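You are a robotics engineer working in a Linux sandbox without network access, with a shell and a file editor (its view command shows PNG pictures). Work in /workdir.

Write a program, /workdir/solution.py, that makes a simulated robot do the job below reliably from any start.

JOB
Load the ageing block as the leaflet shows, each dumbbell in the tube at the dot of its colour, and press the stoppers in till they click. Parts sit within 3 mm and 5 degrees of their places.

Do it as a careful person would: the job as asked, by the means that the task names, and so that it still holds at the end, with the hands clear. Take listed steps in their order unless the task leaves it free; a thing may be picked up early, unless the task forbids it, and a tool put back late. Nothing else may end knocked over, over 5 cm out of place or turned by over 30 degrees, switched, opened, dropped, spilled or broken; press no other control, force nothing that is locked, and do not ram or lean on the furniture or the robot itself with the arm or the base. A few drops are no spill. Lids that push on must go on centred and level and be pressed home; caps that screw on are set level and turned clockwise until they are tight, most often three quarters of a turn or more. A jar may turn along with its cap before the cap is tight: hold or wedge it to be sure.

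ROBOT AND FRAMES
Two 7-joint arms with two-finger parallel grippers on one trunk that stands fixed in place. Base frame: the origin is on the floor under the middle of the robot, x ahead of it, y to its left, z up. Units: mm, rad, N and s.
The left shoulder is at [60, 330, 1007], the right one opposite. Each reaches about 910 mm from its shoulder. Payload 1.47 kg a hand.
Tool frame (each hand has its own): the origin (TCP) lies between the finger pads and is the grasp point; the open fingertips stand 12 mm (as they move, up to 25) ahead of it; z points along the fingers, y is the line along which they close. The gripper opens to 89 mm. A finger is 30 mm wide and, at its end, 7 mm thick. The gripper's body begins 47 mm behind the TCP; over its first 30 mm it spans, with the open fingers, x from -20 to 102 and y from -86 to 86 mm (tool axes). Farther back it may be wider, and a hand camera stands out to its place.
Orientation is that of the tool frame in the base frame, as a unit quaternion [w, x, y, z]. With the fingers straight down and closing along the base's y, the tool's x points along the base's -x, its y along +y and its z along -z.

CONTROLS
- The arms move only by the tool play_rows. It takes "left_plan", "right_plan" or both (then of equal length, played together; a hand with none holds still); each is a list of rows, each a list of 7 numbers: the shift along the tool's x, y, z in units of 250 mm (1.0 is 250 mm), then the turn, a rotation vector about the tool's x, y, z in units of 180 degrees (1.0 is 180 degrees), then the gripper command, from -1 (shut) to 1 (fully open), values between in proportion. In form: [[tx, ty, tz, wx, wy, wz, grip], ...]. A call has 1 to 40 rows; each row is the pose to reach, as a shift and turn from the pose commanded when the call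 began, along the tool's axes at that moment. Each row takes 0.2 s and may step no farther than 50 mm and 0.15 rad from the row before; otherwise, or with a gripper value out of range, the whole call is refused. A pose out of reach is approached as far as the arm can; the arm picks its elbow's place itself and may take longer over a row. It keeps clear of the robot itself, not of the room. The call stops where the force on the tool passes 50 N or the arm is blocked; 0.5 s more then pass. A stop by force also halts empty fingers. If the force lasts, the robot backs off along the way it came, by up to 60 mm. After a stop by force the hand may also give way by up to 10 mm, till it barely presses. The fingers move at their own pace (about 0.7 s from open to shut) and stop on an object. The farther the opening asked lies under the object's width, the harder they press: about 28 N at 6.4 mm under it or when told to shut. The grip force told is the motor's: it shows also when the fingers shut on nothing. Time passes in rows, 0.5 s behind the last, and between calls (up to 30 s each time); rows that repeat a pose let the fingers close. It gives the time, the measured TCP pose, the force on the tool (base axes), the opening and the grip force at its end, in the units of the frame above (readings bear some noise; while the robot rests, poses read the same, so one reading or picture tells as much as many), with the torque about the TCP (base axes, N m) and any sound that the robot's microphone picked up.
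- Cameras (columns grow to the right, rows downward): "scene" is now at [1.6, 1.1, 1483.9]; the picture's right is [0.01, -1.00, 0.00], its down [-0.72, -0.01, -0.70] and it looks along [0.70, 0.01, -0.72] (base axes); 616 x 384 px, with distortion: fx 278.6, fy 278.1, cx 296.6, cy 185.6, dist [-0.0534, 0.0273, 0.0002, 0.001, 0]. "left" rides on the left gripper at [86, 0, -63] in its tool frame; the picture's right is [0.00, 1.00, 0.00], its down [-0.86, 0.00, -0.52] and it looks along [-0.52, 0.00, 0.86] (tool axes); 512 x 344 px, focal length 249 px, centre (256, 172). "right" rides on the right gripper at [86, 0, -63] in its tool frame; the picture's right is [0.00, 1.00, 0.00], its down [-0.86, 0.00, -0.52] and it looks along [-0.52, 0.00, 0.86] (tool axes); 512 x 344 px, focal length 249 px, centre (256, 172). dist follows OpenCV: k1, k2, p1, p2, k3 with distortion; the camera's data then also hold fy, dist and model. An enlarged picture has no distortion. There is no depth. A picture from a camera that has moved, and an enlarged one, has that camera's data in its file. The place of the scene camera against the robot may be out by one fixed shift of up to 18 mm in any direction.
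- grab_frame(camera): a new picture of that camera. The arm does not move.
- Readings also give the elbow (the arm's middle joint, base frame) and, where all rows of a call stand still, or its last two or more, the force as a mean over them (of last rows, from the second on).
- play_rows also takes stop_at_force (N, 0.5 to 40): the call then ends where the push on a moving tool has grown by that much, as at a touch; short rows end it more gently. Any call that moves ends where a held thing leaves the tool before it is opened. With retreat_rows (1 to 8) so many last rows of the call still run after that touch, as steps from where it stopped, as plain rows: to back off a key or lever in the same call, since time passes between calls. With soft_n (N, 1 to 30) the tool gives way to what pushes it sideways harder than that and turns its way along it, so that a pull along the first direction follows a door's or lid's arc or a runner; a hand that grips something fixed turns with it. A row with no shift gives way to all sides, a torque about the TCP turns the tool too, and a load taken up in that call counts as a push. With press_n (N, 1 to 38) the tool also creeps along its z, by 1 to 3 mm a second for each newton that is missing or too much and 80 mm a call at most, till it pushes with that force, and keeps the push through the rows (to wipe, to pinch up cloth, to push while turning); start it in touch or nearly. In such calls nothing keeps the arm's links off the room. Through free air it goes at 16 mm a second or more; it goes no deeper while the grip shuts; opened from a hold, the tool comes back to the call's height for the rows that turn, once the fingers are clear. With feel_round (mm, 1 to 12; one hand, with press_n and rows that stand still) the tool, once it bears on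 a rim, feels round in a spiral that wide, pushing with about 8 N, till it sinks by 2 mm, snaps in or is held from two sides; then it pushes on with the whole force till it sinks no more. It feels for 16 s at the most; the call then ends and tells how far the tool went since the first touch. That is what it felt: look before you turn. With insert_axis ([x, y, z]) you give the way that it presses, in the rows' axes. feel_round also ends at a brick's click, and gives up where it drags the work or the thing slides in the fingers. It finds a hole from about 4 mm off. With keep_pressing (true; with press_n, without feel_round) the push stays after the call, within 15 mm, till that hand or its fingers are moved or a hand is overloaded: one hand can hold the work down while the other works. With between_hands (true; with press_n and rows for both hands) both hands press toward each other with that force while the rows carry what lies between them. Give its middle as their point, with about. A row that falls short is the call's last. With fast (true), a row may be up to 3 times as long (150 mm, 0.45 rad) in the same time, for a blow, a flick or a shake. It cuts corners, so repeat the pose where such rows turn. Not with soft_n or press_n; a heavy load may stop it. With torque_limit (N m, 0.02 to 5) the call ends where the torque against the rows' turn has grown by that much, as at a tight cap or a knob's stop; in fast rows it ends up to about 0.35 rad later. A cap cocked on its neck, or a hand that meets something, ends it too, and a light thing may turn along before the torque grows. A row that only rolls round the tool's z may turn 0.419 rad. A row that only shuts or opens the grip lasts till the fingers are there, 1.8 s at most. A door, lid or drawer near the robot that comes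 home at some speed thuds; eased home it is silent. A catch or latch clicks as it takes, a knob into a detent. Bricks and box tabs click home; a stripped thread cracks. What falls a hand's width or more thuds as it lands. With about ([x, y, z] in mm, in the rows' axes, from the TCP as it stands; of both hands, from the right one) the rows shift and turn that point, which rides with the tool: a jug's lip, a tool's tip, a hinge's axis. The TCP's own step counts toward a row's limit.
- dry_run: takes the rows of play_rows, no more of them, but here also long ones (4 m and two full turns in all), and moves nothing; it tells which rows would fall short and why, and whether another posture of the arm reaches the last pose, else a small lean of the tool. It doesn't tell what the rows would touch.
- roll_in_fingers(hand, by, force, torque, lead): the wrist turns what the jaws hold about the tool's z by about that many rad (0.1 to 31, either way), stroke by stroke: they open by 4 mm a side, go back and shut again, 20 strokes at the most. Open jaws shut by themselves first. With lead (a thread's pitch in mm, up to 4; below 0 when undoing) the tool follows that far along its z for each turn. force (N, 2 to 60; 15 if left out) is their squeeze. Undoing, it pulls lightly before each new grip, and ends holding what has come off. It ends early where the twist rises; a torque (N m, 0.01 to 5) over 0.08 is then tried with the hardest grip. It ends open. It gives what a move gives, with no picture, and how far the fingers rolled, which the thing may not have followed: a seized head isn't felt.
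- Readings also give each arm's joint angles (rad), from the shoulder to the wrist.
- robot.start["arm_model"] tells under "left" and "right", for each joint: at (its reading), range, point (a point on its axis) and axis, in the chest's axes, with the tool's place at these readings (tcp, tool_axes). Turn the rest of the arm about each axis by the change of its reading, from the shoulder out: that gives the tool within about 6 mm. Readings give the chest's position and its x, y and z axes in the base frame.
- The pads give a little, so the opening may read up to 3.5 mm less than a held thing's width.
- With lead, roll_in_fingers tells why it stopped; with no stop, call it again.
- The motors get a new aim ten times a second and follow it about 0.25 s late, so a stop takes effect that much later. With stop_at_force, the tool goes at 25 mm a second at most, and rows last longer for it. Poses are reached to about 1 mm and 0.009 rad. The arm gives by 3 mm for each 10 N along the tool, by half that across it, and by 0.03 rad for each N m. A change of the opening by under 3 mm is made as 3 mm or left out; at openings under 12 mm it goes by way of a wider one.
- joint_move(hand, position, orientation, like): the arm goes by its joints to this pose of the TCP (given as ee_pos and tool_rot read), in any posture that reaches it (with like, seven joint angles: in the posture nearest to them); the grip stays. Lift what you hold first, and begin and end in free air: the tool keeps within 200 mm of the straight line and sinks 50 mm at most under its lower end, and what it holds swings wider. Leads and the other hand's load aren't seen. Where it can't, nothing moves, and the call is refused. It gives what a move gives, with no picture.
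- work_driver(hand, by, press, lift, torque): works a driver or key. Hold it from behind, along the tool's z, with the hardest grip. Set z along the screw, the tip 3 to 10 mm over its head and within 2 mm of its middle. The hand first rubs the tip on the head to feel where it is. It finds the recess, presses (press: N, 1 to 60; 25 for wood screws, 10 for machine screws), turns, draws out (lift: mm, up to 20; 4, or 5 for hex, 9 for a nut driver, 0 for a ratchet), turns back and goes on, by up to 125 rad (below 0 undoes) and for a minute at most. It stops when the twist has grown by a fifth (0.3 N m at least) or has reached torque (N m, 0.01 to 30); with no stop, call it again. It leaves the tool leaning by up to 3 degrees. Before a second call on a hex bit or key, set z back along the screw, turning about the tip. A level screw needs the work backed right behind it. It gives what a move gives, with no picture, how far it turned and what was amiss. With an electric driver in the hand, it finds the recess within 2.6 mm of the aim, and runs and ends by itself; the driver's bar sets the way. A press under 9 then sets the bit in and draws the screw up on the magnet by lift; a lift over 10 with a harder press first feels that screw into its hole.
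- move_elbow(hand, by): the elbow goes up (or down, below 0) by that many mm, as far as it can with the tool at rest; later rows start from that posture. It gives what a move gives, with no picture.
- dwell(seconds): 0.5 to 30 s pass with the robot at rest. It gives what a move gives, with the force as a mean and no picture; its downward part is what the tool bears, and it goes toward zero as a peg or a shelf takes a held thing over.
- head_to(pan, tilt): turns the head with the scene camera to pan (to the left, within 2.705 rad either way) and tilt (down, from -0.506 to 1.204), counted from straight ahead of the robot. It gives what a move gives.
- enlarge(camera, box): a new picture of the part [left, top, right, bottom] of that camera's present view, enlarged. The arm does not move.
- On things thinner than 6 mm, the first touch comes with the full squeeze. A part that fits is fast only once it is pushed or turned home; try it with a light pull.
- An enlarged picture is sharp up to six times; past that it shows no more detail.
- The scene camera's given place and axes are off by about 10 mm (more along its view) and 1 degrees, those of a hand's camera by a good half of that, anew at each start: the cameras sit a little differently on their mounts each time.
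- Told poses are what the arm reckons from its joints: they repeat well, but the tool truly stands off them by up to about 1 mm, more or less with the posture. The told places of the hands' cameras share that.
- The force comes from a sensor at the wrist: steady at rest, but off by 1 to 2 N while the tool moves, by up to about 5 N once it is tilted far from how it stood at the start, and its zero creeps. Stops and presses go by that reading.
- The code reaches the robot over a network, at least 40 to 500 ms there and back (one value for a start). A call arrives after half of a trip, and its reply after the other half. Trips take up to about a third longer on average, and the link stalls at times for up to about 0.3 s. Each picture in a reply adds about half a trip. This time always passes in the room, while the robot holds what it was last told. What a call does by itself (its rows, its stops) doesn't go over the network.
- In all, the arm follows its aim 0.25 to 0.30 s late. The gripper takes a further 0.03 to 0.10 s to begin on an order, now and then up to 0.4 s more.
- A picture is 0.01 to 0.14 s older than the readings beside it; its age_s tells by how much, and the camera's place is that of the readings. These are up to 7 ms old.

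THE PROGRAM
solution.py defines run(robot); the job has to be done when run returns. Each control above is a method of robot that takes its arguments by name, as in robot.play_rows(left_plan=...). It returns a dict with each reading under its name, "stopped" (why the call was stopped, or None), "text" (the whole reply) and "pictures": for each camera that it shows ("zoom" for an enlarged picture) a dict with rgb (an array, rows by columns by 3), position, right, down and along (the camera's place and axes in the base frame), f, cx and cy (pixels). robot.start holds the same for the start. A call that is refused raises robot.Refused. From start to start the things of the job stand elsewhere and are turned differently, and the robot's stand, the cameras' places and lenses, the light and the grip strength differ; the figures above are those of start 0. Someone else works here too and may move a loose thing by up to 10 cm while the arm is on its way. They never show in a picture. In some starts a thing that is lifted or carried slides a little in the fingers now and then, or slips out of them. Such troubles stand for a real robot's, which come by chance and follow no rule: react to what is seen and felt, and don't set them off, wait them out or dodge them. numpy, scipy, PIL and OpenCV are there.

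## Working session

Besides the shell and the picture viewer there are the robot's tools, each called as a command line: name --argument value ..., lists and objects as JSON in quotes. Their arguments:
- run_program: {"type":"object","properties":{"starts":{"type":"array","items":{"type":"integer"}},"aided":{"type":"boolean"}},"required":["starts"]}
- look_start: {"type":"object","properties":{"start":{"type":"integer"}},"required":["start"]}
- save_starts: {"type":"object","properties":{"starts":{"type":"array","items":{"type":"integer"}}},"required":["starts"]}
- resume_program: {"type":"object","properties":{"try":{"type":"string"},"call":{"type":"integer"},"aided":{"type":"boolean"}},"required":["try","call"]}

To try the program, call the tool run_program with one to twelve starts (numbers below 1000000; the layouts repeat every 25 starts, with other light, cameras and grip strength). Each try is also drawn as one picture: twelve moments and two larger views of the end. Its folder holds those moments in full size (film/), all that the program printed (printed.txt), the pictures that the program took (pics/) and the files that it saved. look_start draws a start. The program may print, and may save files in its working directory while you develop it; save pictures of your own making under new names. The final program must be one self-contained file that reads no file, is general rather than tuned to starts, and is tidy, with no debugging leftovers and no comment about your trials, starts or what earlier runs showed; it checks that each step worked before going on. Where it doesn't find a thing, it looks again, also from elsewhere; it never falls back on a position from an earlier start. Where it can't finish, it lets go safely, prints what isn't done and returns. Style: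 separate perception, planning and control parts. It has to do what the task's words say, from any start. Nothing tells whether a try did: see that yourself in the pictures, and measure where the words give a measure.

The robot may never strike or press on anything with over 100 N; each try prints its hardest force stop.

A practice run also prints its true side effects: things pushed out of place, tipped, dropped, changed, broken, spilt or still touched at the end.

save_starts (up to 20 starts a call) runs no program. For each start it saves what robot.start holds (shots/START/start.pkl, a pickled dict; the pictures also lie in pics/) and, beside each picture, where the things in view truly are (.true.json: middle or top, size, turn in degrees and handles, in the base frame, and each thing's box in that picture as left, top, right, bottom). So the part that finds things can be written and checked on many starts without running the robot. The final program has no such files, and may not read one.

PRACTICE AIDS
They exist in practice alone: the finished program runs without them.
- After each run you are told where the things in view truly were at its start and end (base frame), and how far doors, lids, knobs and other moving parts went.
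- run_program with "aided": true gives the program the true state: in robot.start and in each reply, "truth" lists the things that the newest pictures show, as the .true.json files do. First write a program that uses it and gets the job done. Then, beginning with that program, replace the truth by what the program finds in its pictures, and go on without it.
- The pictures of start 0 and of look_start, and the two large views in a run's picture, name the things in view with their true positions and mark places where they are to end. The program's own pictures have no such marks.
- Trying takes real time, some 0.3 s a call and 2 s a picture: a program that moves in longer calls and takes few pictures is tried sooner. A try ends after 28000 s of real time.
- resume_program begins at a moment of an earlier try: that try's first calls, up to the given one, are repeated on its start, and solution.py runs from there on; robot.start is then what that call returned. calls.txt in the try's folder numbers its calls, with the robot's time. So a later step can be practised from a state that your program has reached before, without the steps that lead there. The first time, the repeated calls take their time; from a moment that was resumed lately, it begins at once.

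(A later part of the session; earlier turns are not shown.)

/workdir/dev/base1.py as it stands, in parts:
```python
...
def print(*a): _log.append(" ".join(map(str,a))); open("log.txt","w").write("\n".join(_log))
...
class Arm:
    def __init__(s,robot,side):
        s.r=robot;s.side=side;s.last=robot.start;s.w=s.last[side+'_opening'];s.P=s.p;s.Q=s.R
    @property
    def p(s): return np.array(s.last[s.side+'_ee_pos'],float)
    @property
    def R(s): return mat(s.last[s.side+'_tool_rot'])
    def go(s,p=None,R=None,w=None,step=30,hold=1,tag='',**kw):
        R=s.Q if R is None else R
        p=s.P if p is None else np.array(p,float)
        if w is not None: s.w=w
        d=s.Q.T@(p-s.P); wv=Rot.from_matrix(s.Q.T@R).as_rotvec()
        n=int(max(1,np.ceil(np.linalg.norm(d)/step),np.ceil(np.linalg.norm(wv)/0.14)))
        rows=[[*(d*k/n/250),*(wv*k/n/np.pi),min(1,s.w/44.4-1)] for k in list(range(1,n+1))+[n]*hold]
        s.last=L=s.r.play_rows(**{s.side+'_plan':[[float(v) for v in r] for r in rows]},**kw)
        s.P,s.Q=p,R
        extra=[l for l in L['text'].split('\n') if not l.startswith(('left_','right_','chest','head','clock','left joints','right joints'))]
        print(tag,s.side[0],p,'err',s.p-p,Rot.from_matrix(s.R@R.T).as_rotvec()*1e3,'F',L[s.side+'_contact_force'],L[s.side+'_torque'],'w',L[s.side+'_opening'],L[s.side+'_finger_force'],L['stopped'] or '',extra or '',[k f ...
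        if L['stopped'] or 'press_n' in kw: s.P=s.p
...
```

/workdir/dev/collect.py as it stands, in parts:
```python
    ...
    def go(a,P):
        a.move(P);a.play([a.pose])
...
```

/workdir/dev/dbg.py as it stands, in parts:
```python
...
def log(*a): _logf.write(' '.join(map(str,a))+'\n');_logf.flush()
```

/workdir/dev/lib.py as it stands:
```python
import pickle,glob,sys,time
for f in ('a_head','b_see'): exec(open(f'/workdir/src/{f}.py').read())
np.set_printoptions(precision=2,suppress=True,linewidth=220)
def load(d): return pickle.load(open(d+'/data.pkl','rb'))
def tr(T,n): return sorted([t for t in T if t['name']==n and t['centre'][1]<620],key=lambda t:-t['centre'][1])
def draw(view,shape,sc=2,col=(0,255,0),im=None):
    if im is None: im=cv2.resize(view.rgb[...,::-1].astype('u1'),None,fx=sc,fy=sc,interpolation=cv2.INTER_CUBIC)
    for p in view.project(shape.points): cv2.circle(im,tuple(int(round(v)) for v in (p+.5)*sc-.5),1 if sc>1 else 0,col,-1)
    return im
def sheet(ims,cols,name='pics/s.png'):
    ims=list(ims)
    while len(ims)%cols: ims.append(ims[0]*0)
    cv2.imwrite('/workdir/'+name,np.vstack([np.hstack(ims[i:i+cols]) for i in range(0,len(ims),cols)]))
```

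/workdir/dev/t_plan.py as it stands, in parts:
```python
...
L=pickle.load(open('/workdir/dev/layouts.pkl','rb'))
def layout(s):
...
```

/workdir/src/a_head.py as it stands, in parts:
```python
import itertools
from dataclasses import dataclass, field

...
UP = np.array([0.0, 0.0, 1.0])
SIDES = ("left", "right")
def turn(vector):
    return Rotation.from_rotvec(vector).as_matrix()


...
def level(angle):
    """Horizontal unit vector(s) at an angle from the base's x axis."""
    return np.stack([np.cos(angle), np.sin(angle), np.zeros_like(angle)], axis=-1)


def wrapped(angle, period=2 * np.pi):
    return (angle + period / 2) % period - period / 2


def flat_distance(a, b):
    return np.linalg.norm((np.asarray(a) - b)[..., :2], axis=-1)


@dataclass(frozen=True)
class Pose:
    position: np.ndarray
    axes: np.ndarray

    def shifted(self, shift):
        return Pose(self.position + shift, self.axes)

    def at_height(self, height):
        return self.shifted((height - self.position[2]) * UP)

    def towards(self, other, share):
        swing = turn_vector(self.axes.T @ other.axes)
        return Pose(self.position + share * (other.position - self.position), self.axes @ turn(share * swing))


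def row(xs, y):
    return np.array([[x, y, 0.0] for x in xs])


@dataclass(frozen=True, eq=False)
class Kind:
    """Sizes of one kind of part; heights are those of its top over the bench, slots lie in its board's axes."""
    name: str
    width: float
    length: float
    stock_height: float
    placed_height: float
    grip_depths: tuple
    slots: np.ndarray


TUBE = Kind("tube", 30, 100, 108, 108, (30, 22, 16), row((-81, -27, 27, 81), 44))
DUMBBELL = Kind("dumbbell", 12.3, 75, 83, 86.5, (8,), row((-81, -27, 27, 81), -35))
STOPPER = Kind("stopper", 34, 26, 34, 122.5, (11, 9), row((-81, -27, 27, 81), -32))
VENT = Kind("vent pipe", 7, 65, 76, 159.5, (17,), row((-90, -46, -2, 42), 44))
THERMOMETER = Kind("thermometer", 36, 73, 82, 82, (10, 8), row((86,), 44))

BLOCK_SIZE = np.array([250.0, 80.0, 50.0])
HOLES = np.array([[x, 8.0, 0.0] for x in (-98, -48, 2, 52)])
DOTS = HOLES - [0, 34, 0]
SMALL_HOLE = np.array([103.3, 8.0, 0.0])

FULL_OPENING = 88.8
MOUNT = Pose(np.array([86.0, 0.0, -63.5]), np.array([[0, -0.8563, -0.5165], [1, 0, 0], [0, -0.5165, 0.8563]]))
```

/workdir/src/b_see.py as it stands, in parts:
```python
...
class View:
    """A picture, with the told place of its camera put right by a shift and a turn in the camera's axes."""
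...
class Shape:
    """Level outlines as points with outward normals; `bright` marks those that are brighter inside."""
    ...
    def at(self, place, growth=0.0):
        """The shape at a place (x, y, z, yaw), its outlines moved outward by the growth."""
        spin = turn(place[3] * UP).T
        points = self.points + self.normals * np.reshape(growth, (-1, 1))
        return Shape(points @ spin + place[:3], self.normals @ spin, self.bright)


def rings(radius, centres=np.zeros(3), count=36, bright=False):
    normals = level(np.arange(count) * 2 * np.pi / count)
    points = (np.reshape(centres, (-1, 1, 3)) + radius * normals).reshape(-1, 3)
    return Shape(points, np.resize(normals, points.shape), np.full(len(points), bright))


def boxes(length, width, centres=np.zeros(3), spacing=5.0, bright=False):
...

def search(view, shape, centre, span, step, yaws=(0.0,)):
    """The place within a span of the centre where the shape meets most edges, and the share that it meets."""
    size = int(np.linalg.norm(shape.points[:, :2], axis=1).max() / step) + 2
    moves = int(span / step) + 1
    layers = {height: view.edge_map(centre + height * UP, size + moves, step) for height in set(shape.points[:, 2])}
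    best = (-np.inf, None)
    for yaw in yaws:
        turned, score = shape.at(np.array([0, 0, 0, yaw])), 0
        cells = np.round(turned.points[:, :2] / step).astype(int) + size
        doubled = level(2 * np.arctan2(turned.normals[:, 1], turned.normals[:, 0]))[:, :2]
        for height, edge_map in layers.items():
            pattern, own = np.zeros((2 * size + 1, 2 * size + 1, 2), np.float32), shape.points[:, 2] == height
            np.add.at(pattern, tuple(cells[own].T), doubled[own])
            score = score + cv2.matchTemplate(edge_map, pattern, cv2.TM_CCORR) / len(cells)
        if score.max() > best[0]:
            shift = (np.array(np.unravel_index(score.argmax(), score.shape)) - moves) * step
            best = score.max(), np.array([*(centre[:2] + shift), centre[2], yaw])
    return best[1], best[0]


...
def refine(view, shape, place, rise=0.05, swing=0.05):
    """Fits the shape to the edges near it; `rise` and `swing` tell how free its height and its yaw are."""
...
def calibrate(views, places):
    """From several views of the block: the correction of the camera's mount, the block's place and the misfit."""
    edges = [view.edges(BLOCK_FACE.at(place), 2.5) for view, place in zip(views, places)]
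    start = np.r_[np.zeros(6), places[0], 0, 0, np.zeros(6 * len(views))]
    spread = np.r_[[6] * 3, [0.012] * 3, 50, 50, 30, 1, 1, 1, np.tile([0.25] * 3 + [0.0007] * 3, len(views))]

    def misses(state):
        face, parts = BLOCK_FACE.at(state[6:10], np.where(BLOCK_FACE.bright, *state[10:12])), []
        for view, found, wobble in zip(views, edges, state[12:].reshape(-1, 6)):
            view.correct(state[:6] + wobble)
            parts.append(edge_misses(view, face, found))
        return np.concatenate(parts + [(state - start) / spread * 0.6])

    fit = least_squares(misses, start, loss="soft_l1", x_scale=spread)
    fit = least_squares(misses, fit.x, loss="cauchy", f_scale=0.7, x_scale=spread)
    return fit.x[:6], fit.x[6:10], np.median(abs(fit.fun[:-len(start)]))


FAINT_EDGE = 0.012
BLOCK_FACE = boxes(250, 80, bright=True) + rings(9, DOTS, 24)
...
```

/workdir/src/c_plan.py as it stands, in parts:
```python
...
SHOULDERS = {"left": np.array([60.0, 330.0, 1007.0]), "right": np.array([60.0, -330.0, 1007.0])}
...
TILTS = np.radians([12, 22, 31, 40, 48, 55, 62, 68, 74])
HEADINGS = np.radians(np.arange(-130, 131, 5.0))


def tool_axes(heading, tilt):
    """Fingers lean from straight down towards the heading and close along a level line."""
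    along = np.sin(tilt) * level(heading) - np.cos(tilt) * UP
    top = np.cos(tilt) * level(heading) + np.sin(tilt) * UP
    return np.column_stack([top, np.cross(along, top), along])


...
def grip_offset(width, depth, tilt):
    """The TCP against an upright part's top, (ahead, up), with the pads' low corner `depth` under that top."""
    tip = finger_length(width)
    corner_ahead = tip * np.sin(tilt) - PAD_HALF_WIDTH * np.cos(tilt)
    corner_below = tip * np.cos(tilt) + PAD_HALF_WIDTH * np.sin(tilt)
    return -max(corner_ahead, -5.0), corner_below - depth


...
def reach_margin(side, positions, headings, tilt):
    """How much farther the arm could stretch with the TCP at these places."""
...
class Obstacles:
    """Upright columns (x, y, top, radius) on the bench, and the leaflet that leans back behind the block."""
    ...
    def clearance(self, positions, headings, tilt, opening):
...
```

View /workdir/pics/s.png

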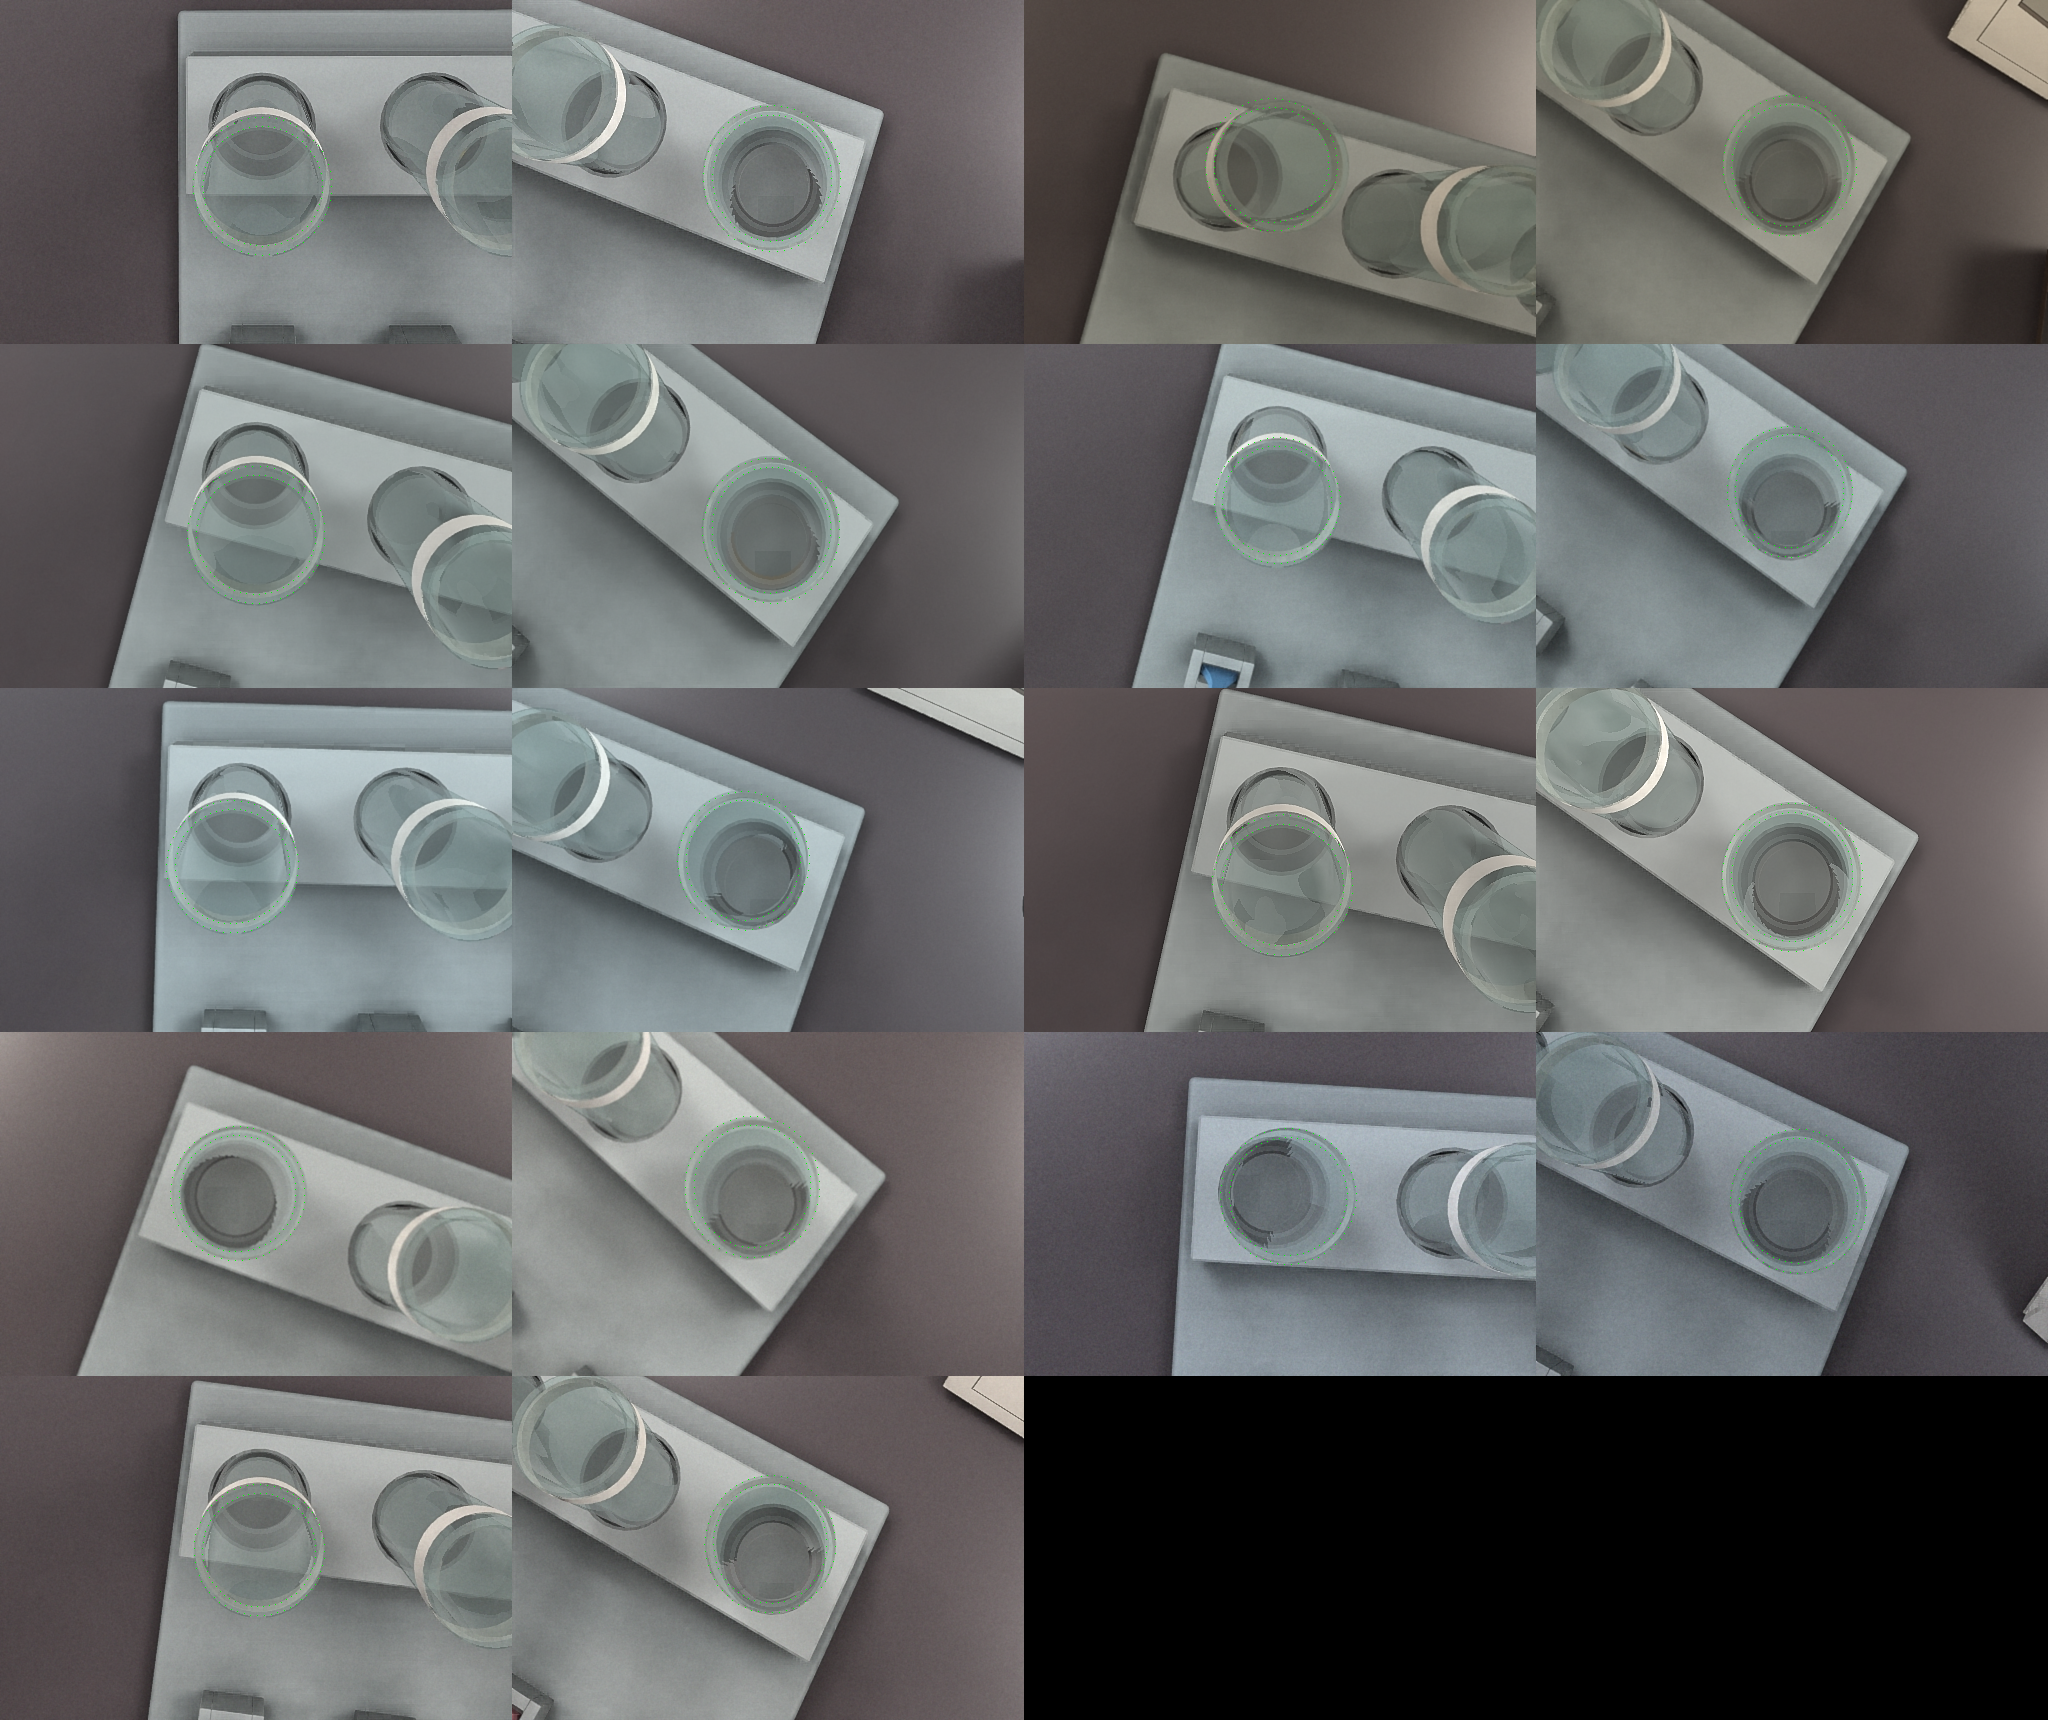

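```bash
cd /workdir && cat > dev/t5.py <<'E'
exec(open('dev/lib.py').read())
cal=pickle.load(open('dev/cal.pkl','rb'))
R=lambda r,z=0,n=48,b=False:rings(r,z*UP,n,b)
V={TUBE:{'rim':R(15)+R(13),'band':R(15)+R(13)+R(15,-9)+R(15,-18),'band2':R(15)+R(13)+R(15.2,-8)+R(15.2,-16),'hole':R(15)+R(13)+R(16.6,-77.5),'all':R(15)+R(13)+R(15,-9)+R(15,-18)+R(16.6,-77.5)},
 STOPPER:{'a':R(16.8)+R(4,0,24),'bore':R(5.65)+R(4,-1.65),'b4':R(4,-1.65),'c':R(17,-1)+R(5.65)+R(4,-1.65),'d':R(16)+R(17,-1)+R(5.65)+R(4,-1.65)},
 VENT:{'a':TOPS[VENT],'b':R(3.5)+R(1.8),'c':R(1.8)+R(7.5,-22)},THERMOMETER:{'a':R(16.5,0,60,True),'b':R(16.5,0,60,True)+R(18,-.5)}}
res={}
for d in sorted(glob.glob('runs/017*')):
    S,T=load(d)
    for side,k,sh in (('left',11,RACK),('right',28,TRAY)):
        c,pl=cal[d,side];v=View(S[k]['pic'],c)
        p,sc=search(v,sh,np.array([650,pl[1]+(280 if side=='left' else -280),830]),120,2.5,np.radians(np.arange(-120,-59,2.)));P,g=refine(v,sh,p)
        for s in S:
            for kd in V:
                if s['side']==side and s['tag']==kd.name:
                    v=View(s['pic'],c);nom=kd.slots@turn(P[3]*UP).T+P[:3]+kd.stock_height*UP;nom=nom[flat_distance(nom,s['X']).argmin()]
                    for n,m in V[kd].items():
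                        p,sc=search(v,m,nom,8,.4);q,g=refine(v,m,p,swing=.001)
                        e=v.told.axes[:2,0];e=e/np.linalg.norm(e);dd=q[:2]-nom[:2]
                        s2=search(v,m,nom+30*level(P[3]-np.pi/2+.5)*(1 if kd is not STOPPER else -1),8,.4)[1]
                        res.setdefault((kd.name,n),[]).append([sc,g,dd@e,dd@[-e[1],e[0]],s2])
for k,r in res.items():
    r=np.array(r);print(k,'sc min %.2f mean %.2f off max %.2f'%(r[:,0].min(),r[:,0].mean(),r[:,4].max()),'g %.2f'%r[:,1].mean(),'mean',r[:,2:4].mean(0),'sd',r[:,2:4].std(0),'max %.1f'%np.hypot(*r[:,2:4].T).max())
E
python3 dev/t5.py; grep -n -i -A3 "dry\|would" runs/004_start0/printed.txt | head -20
```

```text
('tube', 'rim') sc min 0.63 mean 0.77 off max 0.24 g 0.62 mean [-0.1   0.18] sd [0.35 0.55] max 1.9
('tube', 'band') sc min 0.60 mean 0.67 off max 0.16 g 0.56 mean [-0.12 -0.03] sd [0.37 0.67] max 2.0
('tube', 'band2') sc min 0.60 mean 0.70 off max 0.18 g 0.60 mean [-0.12  0.02] sd [0.38 0.57] max 1.7
('tube', 'hole') sc min 0.68 mean 0.81 off max 0.17 g 0.63 mean [-0.06  0.32] sd [0.33 0.59] max 1.9
('tube', 'all') sc min 0.65 mean 0.71 off max 0.13 g 0.57 mean [-0.14  0.03] sd [0.44 0.68] max 1.9
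('stopper', 'a') sc min 1.12 mean 1.19 off max 0.18 g 1.00 mean [-0.16  0.1 ] sd [0.34 0.53] max 1.2
('stopper', 'bore') sc min 1.06 mean 1.11 off max 0.18 g 1.00 mean [-0.17 -0.32] sd [0.32 0.34] max 1.2
('stopper', 'b4') sc min 1.25 mean 1.31 off max 0.24 g 1.00 mean [-0.17 -0.32] sd [0.32 0.35] max 1.2
('stopper', 'c') sc min 1.06 mean 1.12 off max 0.13 g 1.00 mean [-0.17 -0.16] sd [0.33 0.33] max 1.0
('stopper', 'd') sc min 0.96 mean 1.01 off max 0.13 g 0.97 mean [-0.17 -0.16] sd [0.33 0.34] max 1.0
('vent pipe', 'a') sc min 0.79 mean 0.95 off max 0.20 g 0.93 mean [-0.16 -0.25] sd [0.32 0.34] max 1.1
('vent pipe', 'b') sc min 0.75 mean 0.89 off max 0.22 g 0.95 mean [-0.16 -0.26] sd [0.33 0.36] max 1.1
('vent pipe', 'c') sc min 0.99 mean 1.18 off max 0.23 g 0.94 mean [-0.16 -0.25] sd [0.32 0.33] max 1.0
('thermometer', 'a') sc min 0.74 mean 1.06 off max 0.25 g 0.85 mean [1.65 0.67] sd [0.38 1.02] max 2.7
('thermometer', 'b') sc min 0.66 mean 0.86 off max 0.21 g 0.57 mean [1.65 0.65] sd [0.44 1.07] max 2.8
70:right hand would fall short: row 2 (row 2: the arm would meet the other arm; short by 73.0 mm and 0.0 rad; no clear posture reaches the last pose from here; it does with the tool turned by [0.384, -0.297, 0.192] rad about the base axes)
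```

```bash
cd /workdir && cp -r src src_old1 && python3 - <<'E'
p='/workdir/src/a_head.py';s=open(p).read()
a=s.index('def row(xs')
s=s[:a]+'''def row(xs, y):
    return np.array([[x, y, 0.0] for x in xs])


def in_base(place, points):
    """Points given in a thing's own axes, for that thing at a place (x, y, z, yaw)."""
    return points @ turn(place[3] * UP).T + place[:3]


@dataclass(frozen=True, eq=False)
class Kind:
    """One kind of part. Heights count from the bench; slots and seats lie in the axes of board and block."""
    name: str
    width: float
    length: float
    grip_depths: tuple
    board: str
    slots: np.ndarray
    stock_top: float
    holder_top: float
    seats: np.ndarray
    seated_top: float
    mouth: float


BLOCK_TOP = 50.0
HOLES = row((-98, -48, 2, 52), 8)
DOTS = row((-98, -48, 2, 52), -26)
COLUMNS = (-81, -27, 27, 81)

TUBE = Kind("tube", 30, 100, (30, 22, 16), "rack", row(COLUMNS, 44), 108, 31, HOLES, 108, BLOCK_TOP)
DUMBBELL = Kind("dumbbell", 12.3, 75, (8,), "rack", row(COLUMNS, -35), 83, 25, HOLES, 86.5, 108)
STOPPER = Kind("stopper", 34, 26, (11, 9), "tray", row(COLUMNS, -32), 34, 8, HOLES, 122.5, 108)
VENT = Kind("vent pipe", 7, 65, (17,), "tray", row((-90, -46, -2, 42), 44), 76, 41, HOLES, 159.5, 122.5)
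THERMOMETER = Kind("thermometer", 36, 73, (10, 8), "tray", row((86,), 44), 82, 41, row((103.3,), 8), 82, BLOCK_TOP)
KINDS = (TUBE, DUMBBELL, STOPPER, VENT, THERMOMETER)
DUMBBELL_THICKNESS = 3.0

FULL_OPENING = 88.8
MOUNT = Pose(np.array([86.0, 0.0, -63.5]), np.array([[0, -0.8563, -0.5165], [1, 0, 0], [0, -0.5165, 0.8563]]))
'''
s=s.replace('''    def towards(self''','''    @property
    def heading(self):
        return np.arctan2(self.axes[0, 1], -self.axes[1, 1])

    def turned(self, vector, about):
        return Pose(about + turn(vector) @ (self.position - about), turn(vector) @ self.axes)

    def towards(self''')
s=s.replace("from dataclasses import dataclass, field","from dataclasses import dataclass, field, replace")
open(p,'w').write(s)

p='/workdir/src/b_see.py';s=open(p).read()
a=s.index('FAINT_EDGE = 0.012')
s=s[:a]+'''def match_colours(first, second):
    """For each colour of the first set the index of its like in the second."""
    hues = []
    for colours in (first, second):
        tones = np.log(np.array(colours) + 10)
        tones -= tones.mean(1, keepdims=True)
        tones -= tones.mean(0)
        hues.append(tones / np.linalg.norm(tones, axis=1, keepdims=True))
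    return linear_sum_assignment(hues[0] @ hues[1].T, maximize=True)[1].tolist()


FAINT_EDGE = 0.012
BLOCK_FACE = boxes(250, 80, BLOCK_TOP * UP, bright=True) + rings(9, DOTS + BLOCK_TOP * UP, 24)
BOARD = boxes(220, 160, 8 * UP) + boxes(90.5, 13, [-60, -72, 8])
FIXTURES = {"block": BLOCK_FACE + rings(16.3, HOLES + BLOCK_TOP * UP, 16),
            "rack": BOARD + boxes(210, 44, [0, 44, 30.5]) + boxes(21.5, 14, DUMBBELL.slots + 24.5 * UP, 3),
            "tray": BOARD + boxes(210, 28, [0, 44, 41]) + rings(17, STOPPER.slots + 34 * UP, 12)}
TOPS = {TUBE: rings(15, count=48) + rings(13, count=48) + rings(15.2, [-8 * UP, -16 * UP], 48),
        DUMBBELL: boxes(12.4, 3.1, spacing=0.6),
        STOPPER: rings(17, -UP, 48) + rings(5.65) + rings(4, -1.65 * UP),
        VENT: rings(3.5, count=24) + rings(1.8, count=24) + rings(7.5, -22 * UP, 24),
        THERMOMETER: rings(16.5, count=60, bright=True)}
'''
s=s.replace('''        spin = turn(place[3] * UP).T
        points = self.points + self.normals * np.reshape(growth, (-1, 1))
        return Shape(points @ spin + place[:3], self.normals @ spin, self.bright)''','''        points = self.points + self.normals * np.reshape(growth, (-1, 1))
        return Shape(in_base(place, points), self.normals @ turn(place[3] * UP).T, self.bright)''')
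s=s.replace("[6] * 3, [0.012] * 3","6, 6, 10, [0.012] * 3")
s=s.replace('''def search(view, shape, centre, span, step, yaws=(0.0,)):
    """The place within a span of the centre where the shape meets most edges, and the share that it meets."""''','''def search(view, shape, centre, span, step, yaws=(0.0,), taken=()):
    """The place within a span of the centre, and off the taken ones, where the shape meets most edges; its score."""''')
s=s.replace('''    best = (-np.inf, None)
    for yaw in yaws:
        turned, score = shape.at(np.array([0, 0, 0, yaw])), 0
''','''    ticks = np.arange(-moves, moves + 1) * step
    grid = centre + np.stack(np.broadcast_arrays(ticks[:, None], ticks[None], 0.0), -1)
    best = (-np.inf, None)
    for yaw in yaws:
        turned, score = shape.at(np.array([0, 0, 0, yaw])), -sum(flat_distance(grid, other) < 15 for other in taken)
''')
s=s.replace('''            shift = (np.array(np.unravel_index(score.argmax(), score.shape)) - moves) * step
            best = score.max(), np.array([*(centre[:2] + shift), centre[2], yaw])
''','''            best = score.max(), np.r_[grid.reshape(-1, 3)[score.argmax()], yaw]
''')
open(p,'w').write(s)

p='/workdir/src/c_plan.py';s=open(p).read()
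a=s.index('@dataclass(frozen=True)\nclass Stop')
s=s[:a]+'''@dataclass
class Layout:
    """Where block, rack and tray stand, which parts are still in stock and which are loaded."""
    places: dict = field(default_factory=dict)
    stock: dict = field(default_factory=lambda: {(kind, slot): point + kind.stock_top * UP
                                                 for kind in KINDS for slot, point in enumerate(kind.slots)})
    loaded: set = field(default_factory=set)
    leaflet: np.ndarray = None

    @property
    def bench(self):
        return self.places["block"][2]

    def stock_top(self, kind, slot):
        return in_base(self.places[kind.board], self.stock[kind, slot])

    def note_stock(self, kind, slot, top):
        place = self.places[kind.board]
        self.stock[kind, slot] = (top - place[:3]) @ turn(place[3] * UP)

    def seat_top(self, kind, seat):
        return in_base(self.places["block"], kind.seats[seat] + kind.seated_top * UP)

    def obstacles(self, without=()):
        tops = [(self.stock_top(*part), part[0].width) for part in self.stock if part[0].board in self.places]
        tops += [(self.seat_top(*part), part[0].width) for part in self.loaded]
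        columns = [[*top, width / 2] for top, width in tops if all(flat_distance(top, spot) > 5 for spot in without)]
        for name, place in self.places.items():
            y, top, radius = {"block": (0, BLOCK_TOP, 42), "rack": (44, 31, 24), "tray": (44, 41, 20)}[name]
            columns += [[*point, radius] for point in in_base(place, row(range(-90, 91, 30), y) + top * UP)]
        return Obstacles(np.array(columns), self.bench, self.leaflet)


@dataclass(frozen=True)
class Stop:
    """A place where the hand has to hold a part's top, and what limits the hand there."""
    top: np.ndarray
    obstacles: Obstacles
    headings: np.ndarray


@dataclass(frozen=True)
class Grasp:
    """A way to hold a part: `headings` are those at its stock and at its goal, `height` is the TCP's on the way."""
    side: str
    width: float
    depth: float
    tilt: float
    height: float
    headings: tuple
    cost: float

    def pose(self, top, stage):
        ahead, up = grip_offset(self.width, self.depth, self.tilt)
        heading = self.headings[stage]
        return Pose(top + ahead * level(heading) + up * UP, tool_axes(heading, self.tilt))


def heading_costs(side, stop, width, depth, tilt, height):
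    """A cost for each heading at a stop: UNFIT and more where the hand can't go."""
    ahead, up = grip_offset(width, depth, tilt)
    positions = stop.top + ahead * level(stop.headings) + up * UP
    reach = np.minimum(reach_margin(side, positions, stop.headings, tilt),
                       reach_margin(side, positions * [1, 1, 0] + height * UP, stop.headings, tilt) + 5)
    room = np.full(len(positions), -9.0)
    near = reach > 0
    if near.any():
        room[near] = stop.obstacles.clearance(positions[near], stop.headings[near], tilt, width + SPARE_OPENING)
    outward = stop.top - SHOULDERS[side]
    askew = abs(wrapped(stop.headings - np.arctan2(outward[1], outward[0])))
    cost = np.maximum(45 - reach, 0) ** 2 / 100 + np.maximum(5 - room, 0) ** 2 + askew ** 2
    return cost + UNFIT * ((reach < 10) | (room < 1) | (askew > np.radians(115)))


def plan_grasps(layout, kind, slot, goal):
    """Ways to take a part from its slot and bring its top to the goal, best first."""
    source = layout.stock_top(kind, slot)
    obstacles = layout.obstacles(without=(source, goal))
    highest = max(obstacles.columns[:, 2].max(), layout.bench + kind.mouth)
    holds = [(kind.width, HEADINGS, HEADINGS, 0)]
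    if kind is DUMBBELL:
        yaws = np.array([[layout.places[name][3]] for name in (kind.board, "block")]) + [0, np.pi]
        holds = [(kind.width, *wrapped(yaws + np.pi / 2), 0), (DUMBBELL_THICKNESS, *wrapped(yaws), 40)]
    grasps = []
    for side, tilt, (rank, depth), (width, *headings, handicap) in itertools.product(
            SIDES, TILTS, enumerate(kind.grip_depths), holds):
        height = highest + 12 + depth + kind.length + grip_offset(width, depth, tilt)[1]
        costs = [heading_costs(side, Stop(top, obstacles, options), width, depth, tilt, height)
                 for top, options in zip((source, goal), headings)]
        both = costs[0][:, None] + costs[1] + 0.3 * (headings[0][:, None] - headings[1]) ** 2
        first, second = np.unravel_index(both.argmin(), both.shape)
        cost = both.min() + handicap + 2 * rank + 8 * (tilt - np.radians(33)) ** 2
        if both.min() < UNFIT:
            grasps.append(Grasp(side, width, depth, tilt, height, (headings[0][first], headings[1][second]), cost))
    return sorted(grasps, key=lambda grasp: grasp.cost)


def plan_view(side, target, distance, obstacles, swing=0.0):
    """A pose that aims the hand's camera at the target from as straight above as the arm can."""
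    outward = target - SHOULDERS[side]
    wished = np.arctan2(outward[1], outward[0]) + swing
    best = (np.inf, None)
    for tilt in TILTS:
        axes = np.array([tool_axes(heading, tilt) for heading in HEADINGS])
        positions = target - axes @ (MOUNT.position + distance * MOUNT.axes[:, 2])
        cost = (wrapped(HEADINGS - wished) ** 2 + 3 * (tilt - PLUMB_VIEW) ** 2
                + np.maximum(35 - reach_margin(side, positions, HEADINGS, tilt), 0) / 10
                + np.maximum(15 - obstacles.clearance(positions, HEADINGS, tilt, FULL_OPENING), 0))
        if cost.min() < best[0]:
            best = cost.min(), Pose(positions[cost.argmin()], axes[cost.argmin()])
    return best[1]


def plan_calibration(side, target, obstacles):
    """Views of the target that differ in heading, roll, tilt and place."""
    first, left, right = (plan_view(side, target, 240, obstacles, swing) for swing in (0, -0.8, 0.8))
    forward, sideways = level(first.heading), first.axes[:, 1]
    return [first, first.shifted(60 * sideways), first.turned(0.4 * forward, target), left,
            first.turned(0.2 * sideways, target), right, first.turned(-0.4 * forward, target),
            first.shifted(-60 * sideways), first.shifted(40 * UP - 50 * forward)]


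def swing_between(first, second):
    """A pose halfway between two that turns through the robot's front, never round its back."""
    middle = (first.heading + second.heading) / 2
    ends = [pose.turned((middle - pose.heading) * UP, pose.position) for pose in (first, second)]
    return ends[0].towards(ends[1], 0.5)
'''
s=s.replace("HEADINGS = np.radians(np.arange(-130, 131, 5.0))\n","HEADINGS = np.radians(np.arange(-130, 131, 5.0))\nPLUMB_VIEW = np.radians(31)\nSPARE_OPENING = 11.0\nUNFIT = 100.0\n")
open(p,'w').write(s)
E
sed -i "s/for f in ('a_head','b_see')/for f in ('a_head','b_see','c_plan')/" dev/lib.py
cat dev/t_plan.py | head -40; python3 -c "
import pickle;L=pickle.load(open('/workdir/dev/layouts.pkl','rb'));print(type(L),L[0] )" | cut -c1-900
```

```text
import pickle,sys,time
for f in ('a_head','c_plan'): exec(open(f'/workdir/src/{f}.py').read())
L=pickle.load(open('/workdir/dev/layouts.pkl','rb'))
def layout(s):
    if s<12:
        by=L[s];b=by['ageing block'][0];B=np.array([*b['centre'][:2],880.]);yaw=np.radians(b['yaw'])
        T=np.array([t['centre'] for t in by['ageing tube']]).mean(0);ty=np.radians(by['ageing tube'][0]['yaw'])
        V=np.array([t['centre'] for t in by['vent pipe']]).mean(0);vy=np.radians(by['vent pipe'][0]['yaw']);V=V+22*level(vy)
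    else:
        r=np.random.default_rng(s);B=np.array([r.uniform(600,690),r.uniform(-70,170),880.]);yaw=r.uniform(-np.pi,np.pi)
        T=np.array([r.uniform(640,745),B[1]+r.uniform(230,325),0]);ty=np.radians(r.uniform(-115,-65))
        V=np.array([r.uniform(650,750),B[1]-r.uniform(230,320),0]);vy=np.radians(r.uniform(-115,-65))
    row=lambda c,a,p,n,z:[np.array([*(c+level(a)*p*(k-(n-1)/2))[:2],830.+z]) for k in range(n)]
    S={TUBE:row(T,ty,54,4,108),DUMBBELL:row(T+79*level(ty-np.pi/2),ty,54,4,83),STOPPER:row(V+76*level(vy-np.pi/2),vy,54,4,34),VENT:row(V,vy,44,5,76)[:4],THERMOMETER:row(V,vy,44,5,82)[4:]}
    return B,yaw,ty,S
def run(s,verbose):
    B,yaw,ty,S=layout(s);R=turn(yaw*UP)
    far=B[0]+125*abs(np.cos(yaw))+40*abs(np.sin(yaw));leaf=np.array([max(far+12,745),B[1]])
    cols={(k,i):[*p,k.width/2] for k in S for i,p in enumerate(S[k])}
    fixed=[[*(B+R@[x,0,0]),42] for x in range(-90,91,30)]+[[*p[:2],868,22] for p in S[VENT]+S[THERMOMETER]+S[TUBE]]
    bad=[]
    for k in S:
        H=[B+R@h for h in (HOLES if k is not THERMOMETER else [SMALL_HOLE])]
        sh=SHOULDERS['left' if k in(TUBE,DUMBBELL) else 'right']
        order=sorted(range(len(H)),key=lambda i:-flat_distance(H[i],sh));left=list(range(len(H)));out=[]
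        for j in order:
            best=None
            for i in (left if k is not DUMBBELL else [[2,0,3,1][j]]):
                ob=Obstacles(np.array([c for key,c in cols.items() if key!=(k,i) and key[1]!=j+10]+fixed),830.,leaf)
                top=np.array([*H[j][:2],830+k.placed_height])
                if k is DUMBBELL:
                    top[2]=938+2+8
                    st=[Stop(S[k][i],115,26,ob,wrapped(np.array([ty+np.pi/2]))),Stop(top,80,22,ob,wrapped(yaw+np.array([1,-1])*np.pi/2))]
                else:
                    rise={TUBE:(115,115),STOPPER:(120,40),VENT:(150,80),THERMOMETER:(60,60)}[k]
                    st=[Stop(S[k][i],rise[0],k.width+10,ob),Stop(top,rise[1],k.width+4,ob)]
                g=plan_grasps(k.width,k.grip_depths,st)[0]
                if best is None or g.cost<best[0].cost-.5: best=(g,i,top)
                if g.cost<5: break
            g,i,top=best;left.remove(i);del cols[k,i]
<class 'dict'> {'ageing block': [{'name': 'ageing block', 'centre': [656.0, 165.0, 855.0], 'size': [250.0, 80.0, 50.0], 'yaw': -18.0, 'tilt': 0, 'foot_top_z': [830.0, 880.0]}], 'ageing tube': [{'name': 'ageing tube', 'centre': [717.0, 454.0, 888.0], 'size': [30.0, 30.0, 100.0], 'yaw': -95.0, 'tilt': 0, 'foot_top_z': [838.0, 938.0]}, {'name': 'ageing tube', 'centre': [713.0, 401.0, 888.0], 'size': [30.0, 30.0, 100.0], 'yaw': -95.0, 'tilt': 0, 'foot_top_z': [838.0, 938.0]}, {'name': 'ageing tube', 'centre': [708.0, 347.0, 888.0], 'size': [30.0, 30.0, 100.0], 'yaw': -95.0, 'tilt': 0, 'foot_top_z': [838.0, 938.0]}, {'name': 'ageing tube', 'centre': [703.0, 293.0, 888.0], 'size': [30.0, 30.0, 100.0], 'yaw': -95.0, 'tilt': 0, 'foot_top_z': [838.0, 938.0]}], 'small dumbbell': [{'name': 'small dumbbell', 'centre': [629.0, 354.0, 875.0], 'size': [12.0, 3.0, 75.0],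 'yaw': -95.0, 'tilt': 0, 'foot_t
```

```bash
cd /workdir && python3 - <<'E'
p='/workdir/src/c_plan.py';s=open(p).read()
s=s.replace("    leaflet: np.ndarray = None\n","")
s=s.replace('''        return Obstacles(np.array(columns), self.bench, self.leaflet)
''','''        return Obstacles(np.array(columns), self.bench, self.leaflet_foot())

    def leaflet_foot(self):
        """The nearest that the leaflet can stand: just behind whatever lies before it."""
        outlines = np.vstack([in_base(place, FIXTURES[name].points) for name, place in self.places.items()])
        middle = self.places["block"][1]
        return np.array([outlines[abs(outlines[:, 1] - middle) < 200, 0].max() + 8, middle])
''')
open(p,'w').write(s)
E
cat > dev/t_plan.py <<'E'
exec(open('dev/lib.py').read())
L=pickle.load(open('/workdir/dev/layouts.pkl','rb'))
def layout(s):
    if s<12:
        by=L[s];b=by['ageing block'][0];B=np.array([*b['centre'][:2],830.]);yaw=np.radians(b['yaw'])
        T=np.array([t['centre'] for t in by['ageing tube']]).mean(0);ty=np.radians(by['ageing tube'][0]['yaw'])
        V=np.array([t['centre'] for t in by['vent pipe']]).mean(0);vy=np.radians(by['vent pipe'][0]['yaw']);V=V+24*level(vy)
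    else:
        r=np.random.default_rng(s);B=np.array([r.uniform(600,690),r.uniform(-70,170),830.]);yaw=r.uniform(-np.pi,np.pi)
        T=np.array([r.uniform(640,745),B[1]+r.uniform(250,325),0]);ty=np.radians(r.uniform(-115,-65))
        V=np.array([r.uniform(650,750),B[1]-r.uniform(250,320),0]);vy=np.radians(r.uniform(-115,-65))
    f=lambda c,a:np.r_[(c-44*level(a+np.pi/2))[:2],830,a]
    return Layout({'block':np.r_[B,yaw],'rack':f(T,ty),'tray':f(V,vy)})
for s in eval(sys.argv[1]):
    l=layout(s);out=[];t0=time.time()
    for k in KINDS:
        sh=SHOULDERS['left' if k.board=='rack' else 'right']
        for j in sorted(range(len(k.seats)),key=lambda j:-flat_distance(l.seat_top(k,j),sh)):
            best=None;goal=l.seat_top(k,j)
            if k is DUMBBELL: goal[2]=948
            for i in ([i for kk,i in l.stock if kk is k] if k is not DUMBBELL else [[2,0,3,1][j]]):
                g=plan_grasps(l,k,i,goal)
                if g and (best is None or g[0].cost<best[0].cost-.5): best=(g[0],i)
                if best and best[0].cost<5: break
            if best is None: out.append(k.name[:2]+':NONE');continue
            g,i=best;del l.stock[k,i];l.loaded.add((k,j))
            if g.cost>15: out.append(f"{k.name[:2]}{j}:{g.side[0]}{np.degrees(g.tilt):.0f}c{g.cost:.0f}{'F' if g.width==3 else ''}")
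    print(s,l.places['block'][[0,1]],'%.0f'%np.degrees(l.places['block'][3]),'leaf %.0f'%l.leaflet_foot()[0],[t['centre'][0] for t in L[s].get('leaflet',[])] if s<12 else '',*out,'%.0fs'%(time.time()-t0))
E
python3 dev/t_plan.py "range(0,12)" > /tmp/o1 & python3 dev/t_plan.py "range(12,32)" > /tmp/o2; wait; cat /tmp/o1 /tmp/o2
```

```text
0 [656. 165.] -18 leaf 794 [] du3:l74c19 th:NONE 5s
1 [658. 159.] 161 leaf 796 [] du0:l31c43F du1:l31c43F 5s
2 [600.  51.] -28 leaf 747 [] du3:l62c16 5s
3 [661.  46.] 158 leaf 798 [911.0] du0:l31c43F du1:l31c43F 5s
4 [664. -54.] -58 leaf 770 [] 5s
5 [677.  44.] -85 leaf 735 [919.0] 5s
6 [650.  25.] -160 leaf 788 [] 6s
7 [627.  96.] -105 leaf 705 [847.0] 6s
8 [668. 140.] 126 leaf 779 [] 5s
9 [644. 140.] -90 leaf 742 [] 6s
10 [653.  -4.] -81 leaf 791 [] 6s
11 [666. 151.] -161 leaf 804 [] 5s
12 [622.57 157.22] -112 leaf 742  5s
13 [677.83 135.27] 112 leaf 768  5s
14 [674.79  16.63] 73 leaf 779  th:NONE 5s
15 [662.35 125.8 ] -56 leaf 771  5s
16 [651.02  33.38] -146 leaf 782  5s
17 [676.06 -31.37] 21 leaf 813  th:NONE 5s
18 [635.94 102.18] -79 leaf 761  6s
19 [637.83 152.21] -81 leaf 789  6s
20 [625.21  40.68] -136 leaf 748  6s
21 [670.3  75.4] 76 leaf 747  6s
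22 [632.97 -22.17] -148 leaf 790  6s
23 [662.45  83.95] -134 leaf 782  6s
24 [629.72  27.24] 27 leaf 770  th:NONE 5s
25 [614.46 -69.93] -102 leaf 786  5s
26 [644.24 -13.74] -156 leaf 781  5s
27 [662.8    5.32] -136 leaf 786  5s
28 [676.67 142.37] 96 leaf 736  5s
29 [604.5   51.52] 7 leaf 773  th:NONE 5s
30 [621.22  32.99] -147 leaf 753  5s
31 [681.29 -53.76] 62 leaf 781  th:NONE 5s
```

```bash
cd /workdir && python3 - <<'E'
p='/workdir/src/c_plan.py';s=open(p).read()
a=s.index('@dataclass(frozen=True)\nclass Stop');b=s.index('def plan_view')
s=s[:a]+'''@dataclass(frozen=True)
class Grasp:
    """A way to hold a part: `headings` are those at its slot and at its goal, `height` is its top's on the way."""
    side: str
    width: float
    depth: float
    tilt: float
    height: float = 0.0
    headings: tuple = ()
    cost: float = 0.0

    def positions(self, tops, headings):
        ahead, up = grip_offset(self.width, self.depth, self.tilt)
        return tops + ahead * level(headings) + up * UP

    def pose(self, top, stage):
        return Pose(self.positions(top, self.headings[stage]), tool_axes(self.headings[stage], self.tilt))

    def raised(self, top, stage):
        return self.pose(np.r_[top[:2], self.height], stage)


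def heading_costs(grasp, top, headings, heights, obstacles):
    """Costs of holding a part at a place, by carrying height and heading: UNFIT and more where the hand can't."""
    positions = grasp.positions(top, headings)
    low = reach_margin(grasp.side, positions, headings, grasp.tilt)
    high = reach_margin(grasp.side, positions + (heights - top[2])[:, None, None] * UP, headings, grasp.tilt)
    reach = np.minimum(low, high + 5)
    room = np.full(len(headings), -9.0)
    room[low > 0] = obstacles.clearance(positions[low > 0], headings[low > 0], grasp.tilt, grasp.width + SPARE_OPENING)
    outward = top - SHOULDERS[grasp.side]
    askew = abs(wrapped(headings - np.arctan2(outward[1], outward[0])))
    cost = np.maximum(45 - reach, 0) ** 2 / 100 + np.maximum(5 - room, 0) ** 2 + askew ** 2
    return cost + UNFIT * ((reach < 10) | (room < 1) | (askew > np.radians(115)))


def way_is_clear(grasp, kind, source, goal, obstacles):
    """Whether the hand and the part, even if it has slid down in the fingers, pass over everything."""
    tops = np.linspace(np.r_[source[:2], grasp.height], np.r_[goal[:2], grasp.height], 40)
    headings = np.linspace(*grasp.headings, 40)
    in_the_way = obstacles.columns[obstacles.columns[:, 2] > grasp.height - kind.length - grasp.depth - 8]
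    return (all(flat_distance(tops, column[:3]).min() > column[3] + kind.width / 2 + 12 for column in in_the_way)
            and obstacles.clearance(grasp.positions(tops, headings), headings, grasp.tilt, grasp.width).min() > 10)


def plan_grasps(layout, kind, slot, goal):
    """Ways to take a part from its slot and bring its top to the goal, best first."""
    source = layout.stock_top(kind, slot)
    obstacles = layout.obstacles(without=(source, goal))
    lowest = layout.bench + kind.mouth
    floors = np.linspace(max(obstacles.columns[:, 2].max(), lowest), lowest, 3)
    holds = [(kind.width, HEADINGS, HEADINGS, 0)]
    if kind is DUMBBELL:
        yaws = np.array([[layout.places[name][3]] for name in (kind.board, "block")]) + [0, np.pi]
        holds = [(kind.width, *wrapped(yaws + np.pi / 2), 0), (DUMBBELL_THICKNESS, *wrapped(yaws), 40)]
    grasps = []
    for side, tilt, (rank, depth), (width, first, second, handicap) in itertools.product(
            SIDES, TILTS, enumerate(kind.grip_depths), holds):
        grasp, heights = Grasp(side, width, depth, tilt), floors + 12 + depth + kind.length
        costs = (heading_costs(grasp, source, first, heights, obstacles)[:, :, None]
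                 + heading_costs(grasp, goal, second, heights, obstacles)[:, None] + 0.3 * (first[:, None] - second) ** 2)
        for height, table in zip(heights, costs):
            if table.min() < UNFIT:
                i, j = np.unravel_index(table.argmin(), table.shape)
                cost = table.min() + handicap + 2 * rank + 8 * (tilt - PLUMB_VIEW) ** 2 + (heights[0] - height) / 20
                grasps.append(replace(grasp, height=height, headings=(first[i], second[j]), cost=cost))
    return [grasp for grasp in sorted(set(grasps), key=lambda grasp: grasp.cost)[:20]
            if way_is_clear(grasp, kind, source, goal, obstacles)]


'''+s[b:]
s+='''

def backed_off(pose, height):
    """The pose drawn back along the fingers till it is at least that high."""
    return pose.shifted(pose.axes[:, 2] * max(height - pose.position[2], 0) / pose.axes[2, 2])
'''
open(p,'w').write(s)
E
sed -i 's/if g.cost>15/if g.cost>12 or k is THERMOMETER/; s/c{g.cost:.0f}/c{g.cost:.0f}h{g.height:.0f}/' dev/t_plan.py
python3 dev/t_plan.py "range(0,12)" > /tmp/o1 & python3 dev/t_plan.py "[14,17,24,29,31,32,33,34,35,36,37,38,39,40]" > /tmp/o2; wait; cat /tmp/o1 /tmp/o2
```

```text
0 [656. 165.] -18 leaf 794 [] du3:l74c19h1033 th0:r74c38h975 9s
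1 [658. 159.] 161 leaf 796 [] du0:l31c43h1033F du1:l31c43h1033F th0:r40c1h1084 9s
2 [600.  51.] -28 leaf 747 [] du3:l62c17h1033 th0:r68c5h1084 10s
3 [661.  46.] 158 leaf 798 [911.0] du0:l31c43h1033F du1:l31c43h1033F th0:r31c0h1084 9s
4 [664. -54.] -58 leaf 770 [] th0:r55c3h1084 9s
5 [677.  44.] -85 leaf 735 [919.0] th0:r40c1h1084 9s
6 [650.  25.] -160 leaf 788 [] th0:r31c0h1084 9s
7 [627.  96.] -105 leaf 705 [847.0] th0:r31c0h1084 9s
8 [668. 140.] 126 leaf 779 [] th0:l48c1h1084 8s
9 [644. 140.] -90 leaf 742 [] th0:r40c1h1084 9s
10 [653.  -4.] -81 leaf 791 [] th0:r40c1h1084 9s
11 [666. 151.] -161 leaf 804 [] th0:r31c0h1084 8s
14 [674.79  16.63] 73 leaf 779  th:NONE 9s
17 [676.06 -31.37] 21 leaf 813  th:NONE 9s
24 [629.72  27.24] 27 leaf 770  th:NONE 9s
29 [604.5   51.52] 7 leaf 773  th:NONE 10s
31 [681.29 -53.76] 62 leaf 781  th:NONE 9s
32 [614.42  67.34] -44 leaf 762  th0:r62c4h1084 9s
33 [639.93  66.44] 147 leaf 795  du0:l31c43h1033F du1:l68c13h1033 th0:r31c1h1084 9s
34 [600.36 139.32] -93 leaf 777  th0:r31c1h1084 9s
35 [630.42  40.04] 157 leaf 767  du0:l31c42h1033F du1:l31c42h1033F th0:r31c1h1084 8s
36 [616.26  25.58] 142 leaf 744  th0:r31c1h1084 9s
37 [663.37  88.8 ] -155 leaf 819  th0:r31c0h1084 9s
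38 [643.72 -10.06] 79 leaf 783  th0:r74c8h1084 8s
39 [645.15  59.44] -131 leaf 762  th0:r31c0h1084 8s
40 [665.69  96.42] 159 leaf 803  du1:l31c42h1033F th0:r40c1h1084 8s
```

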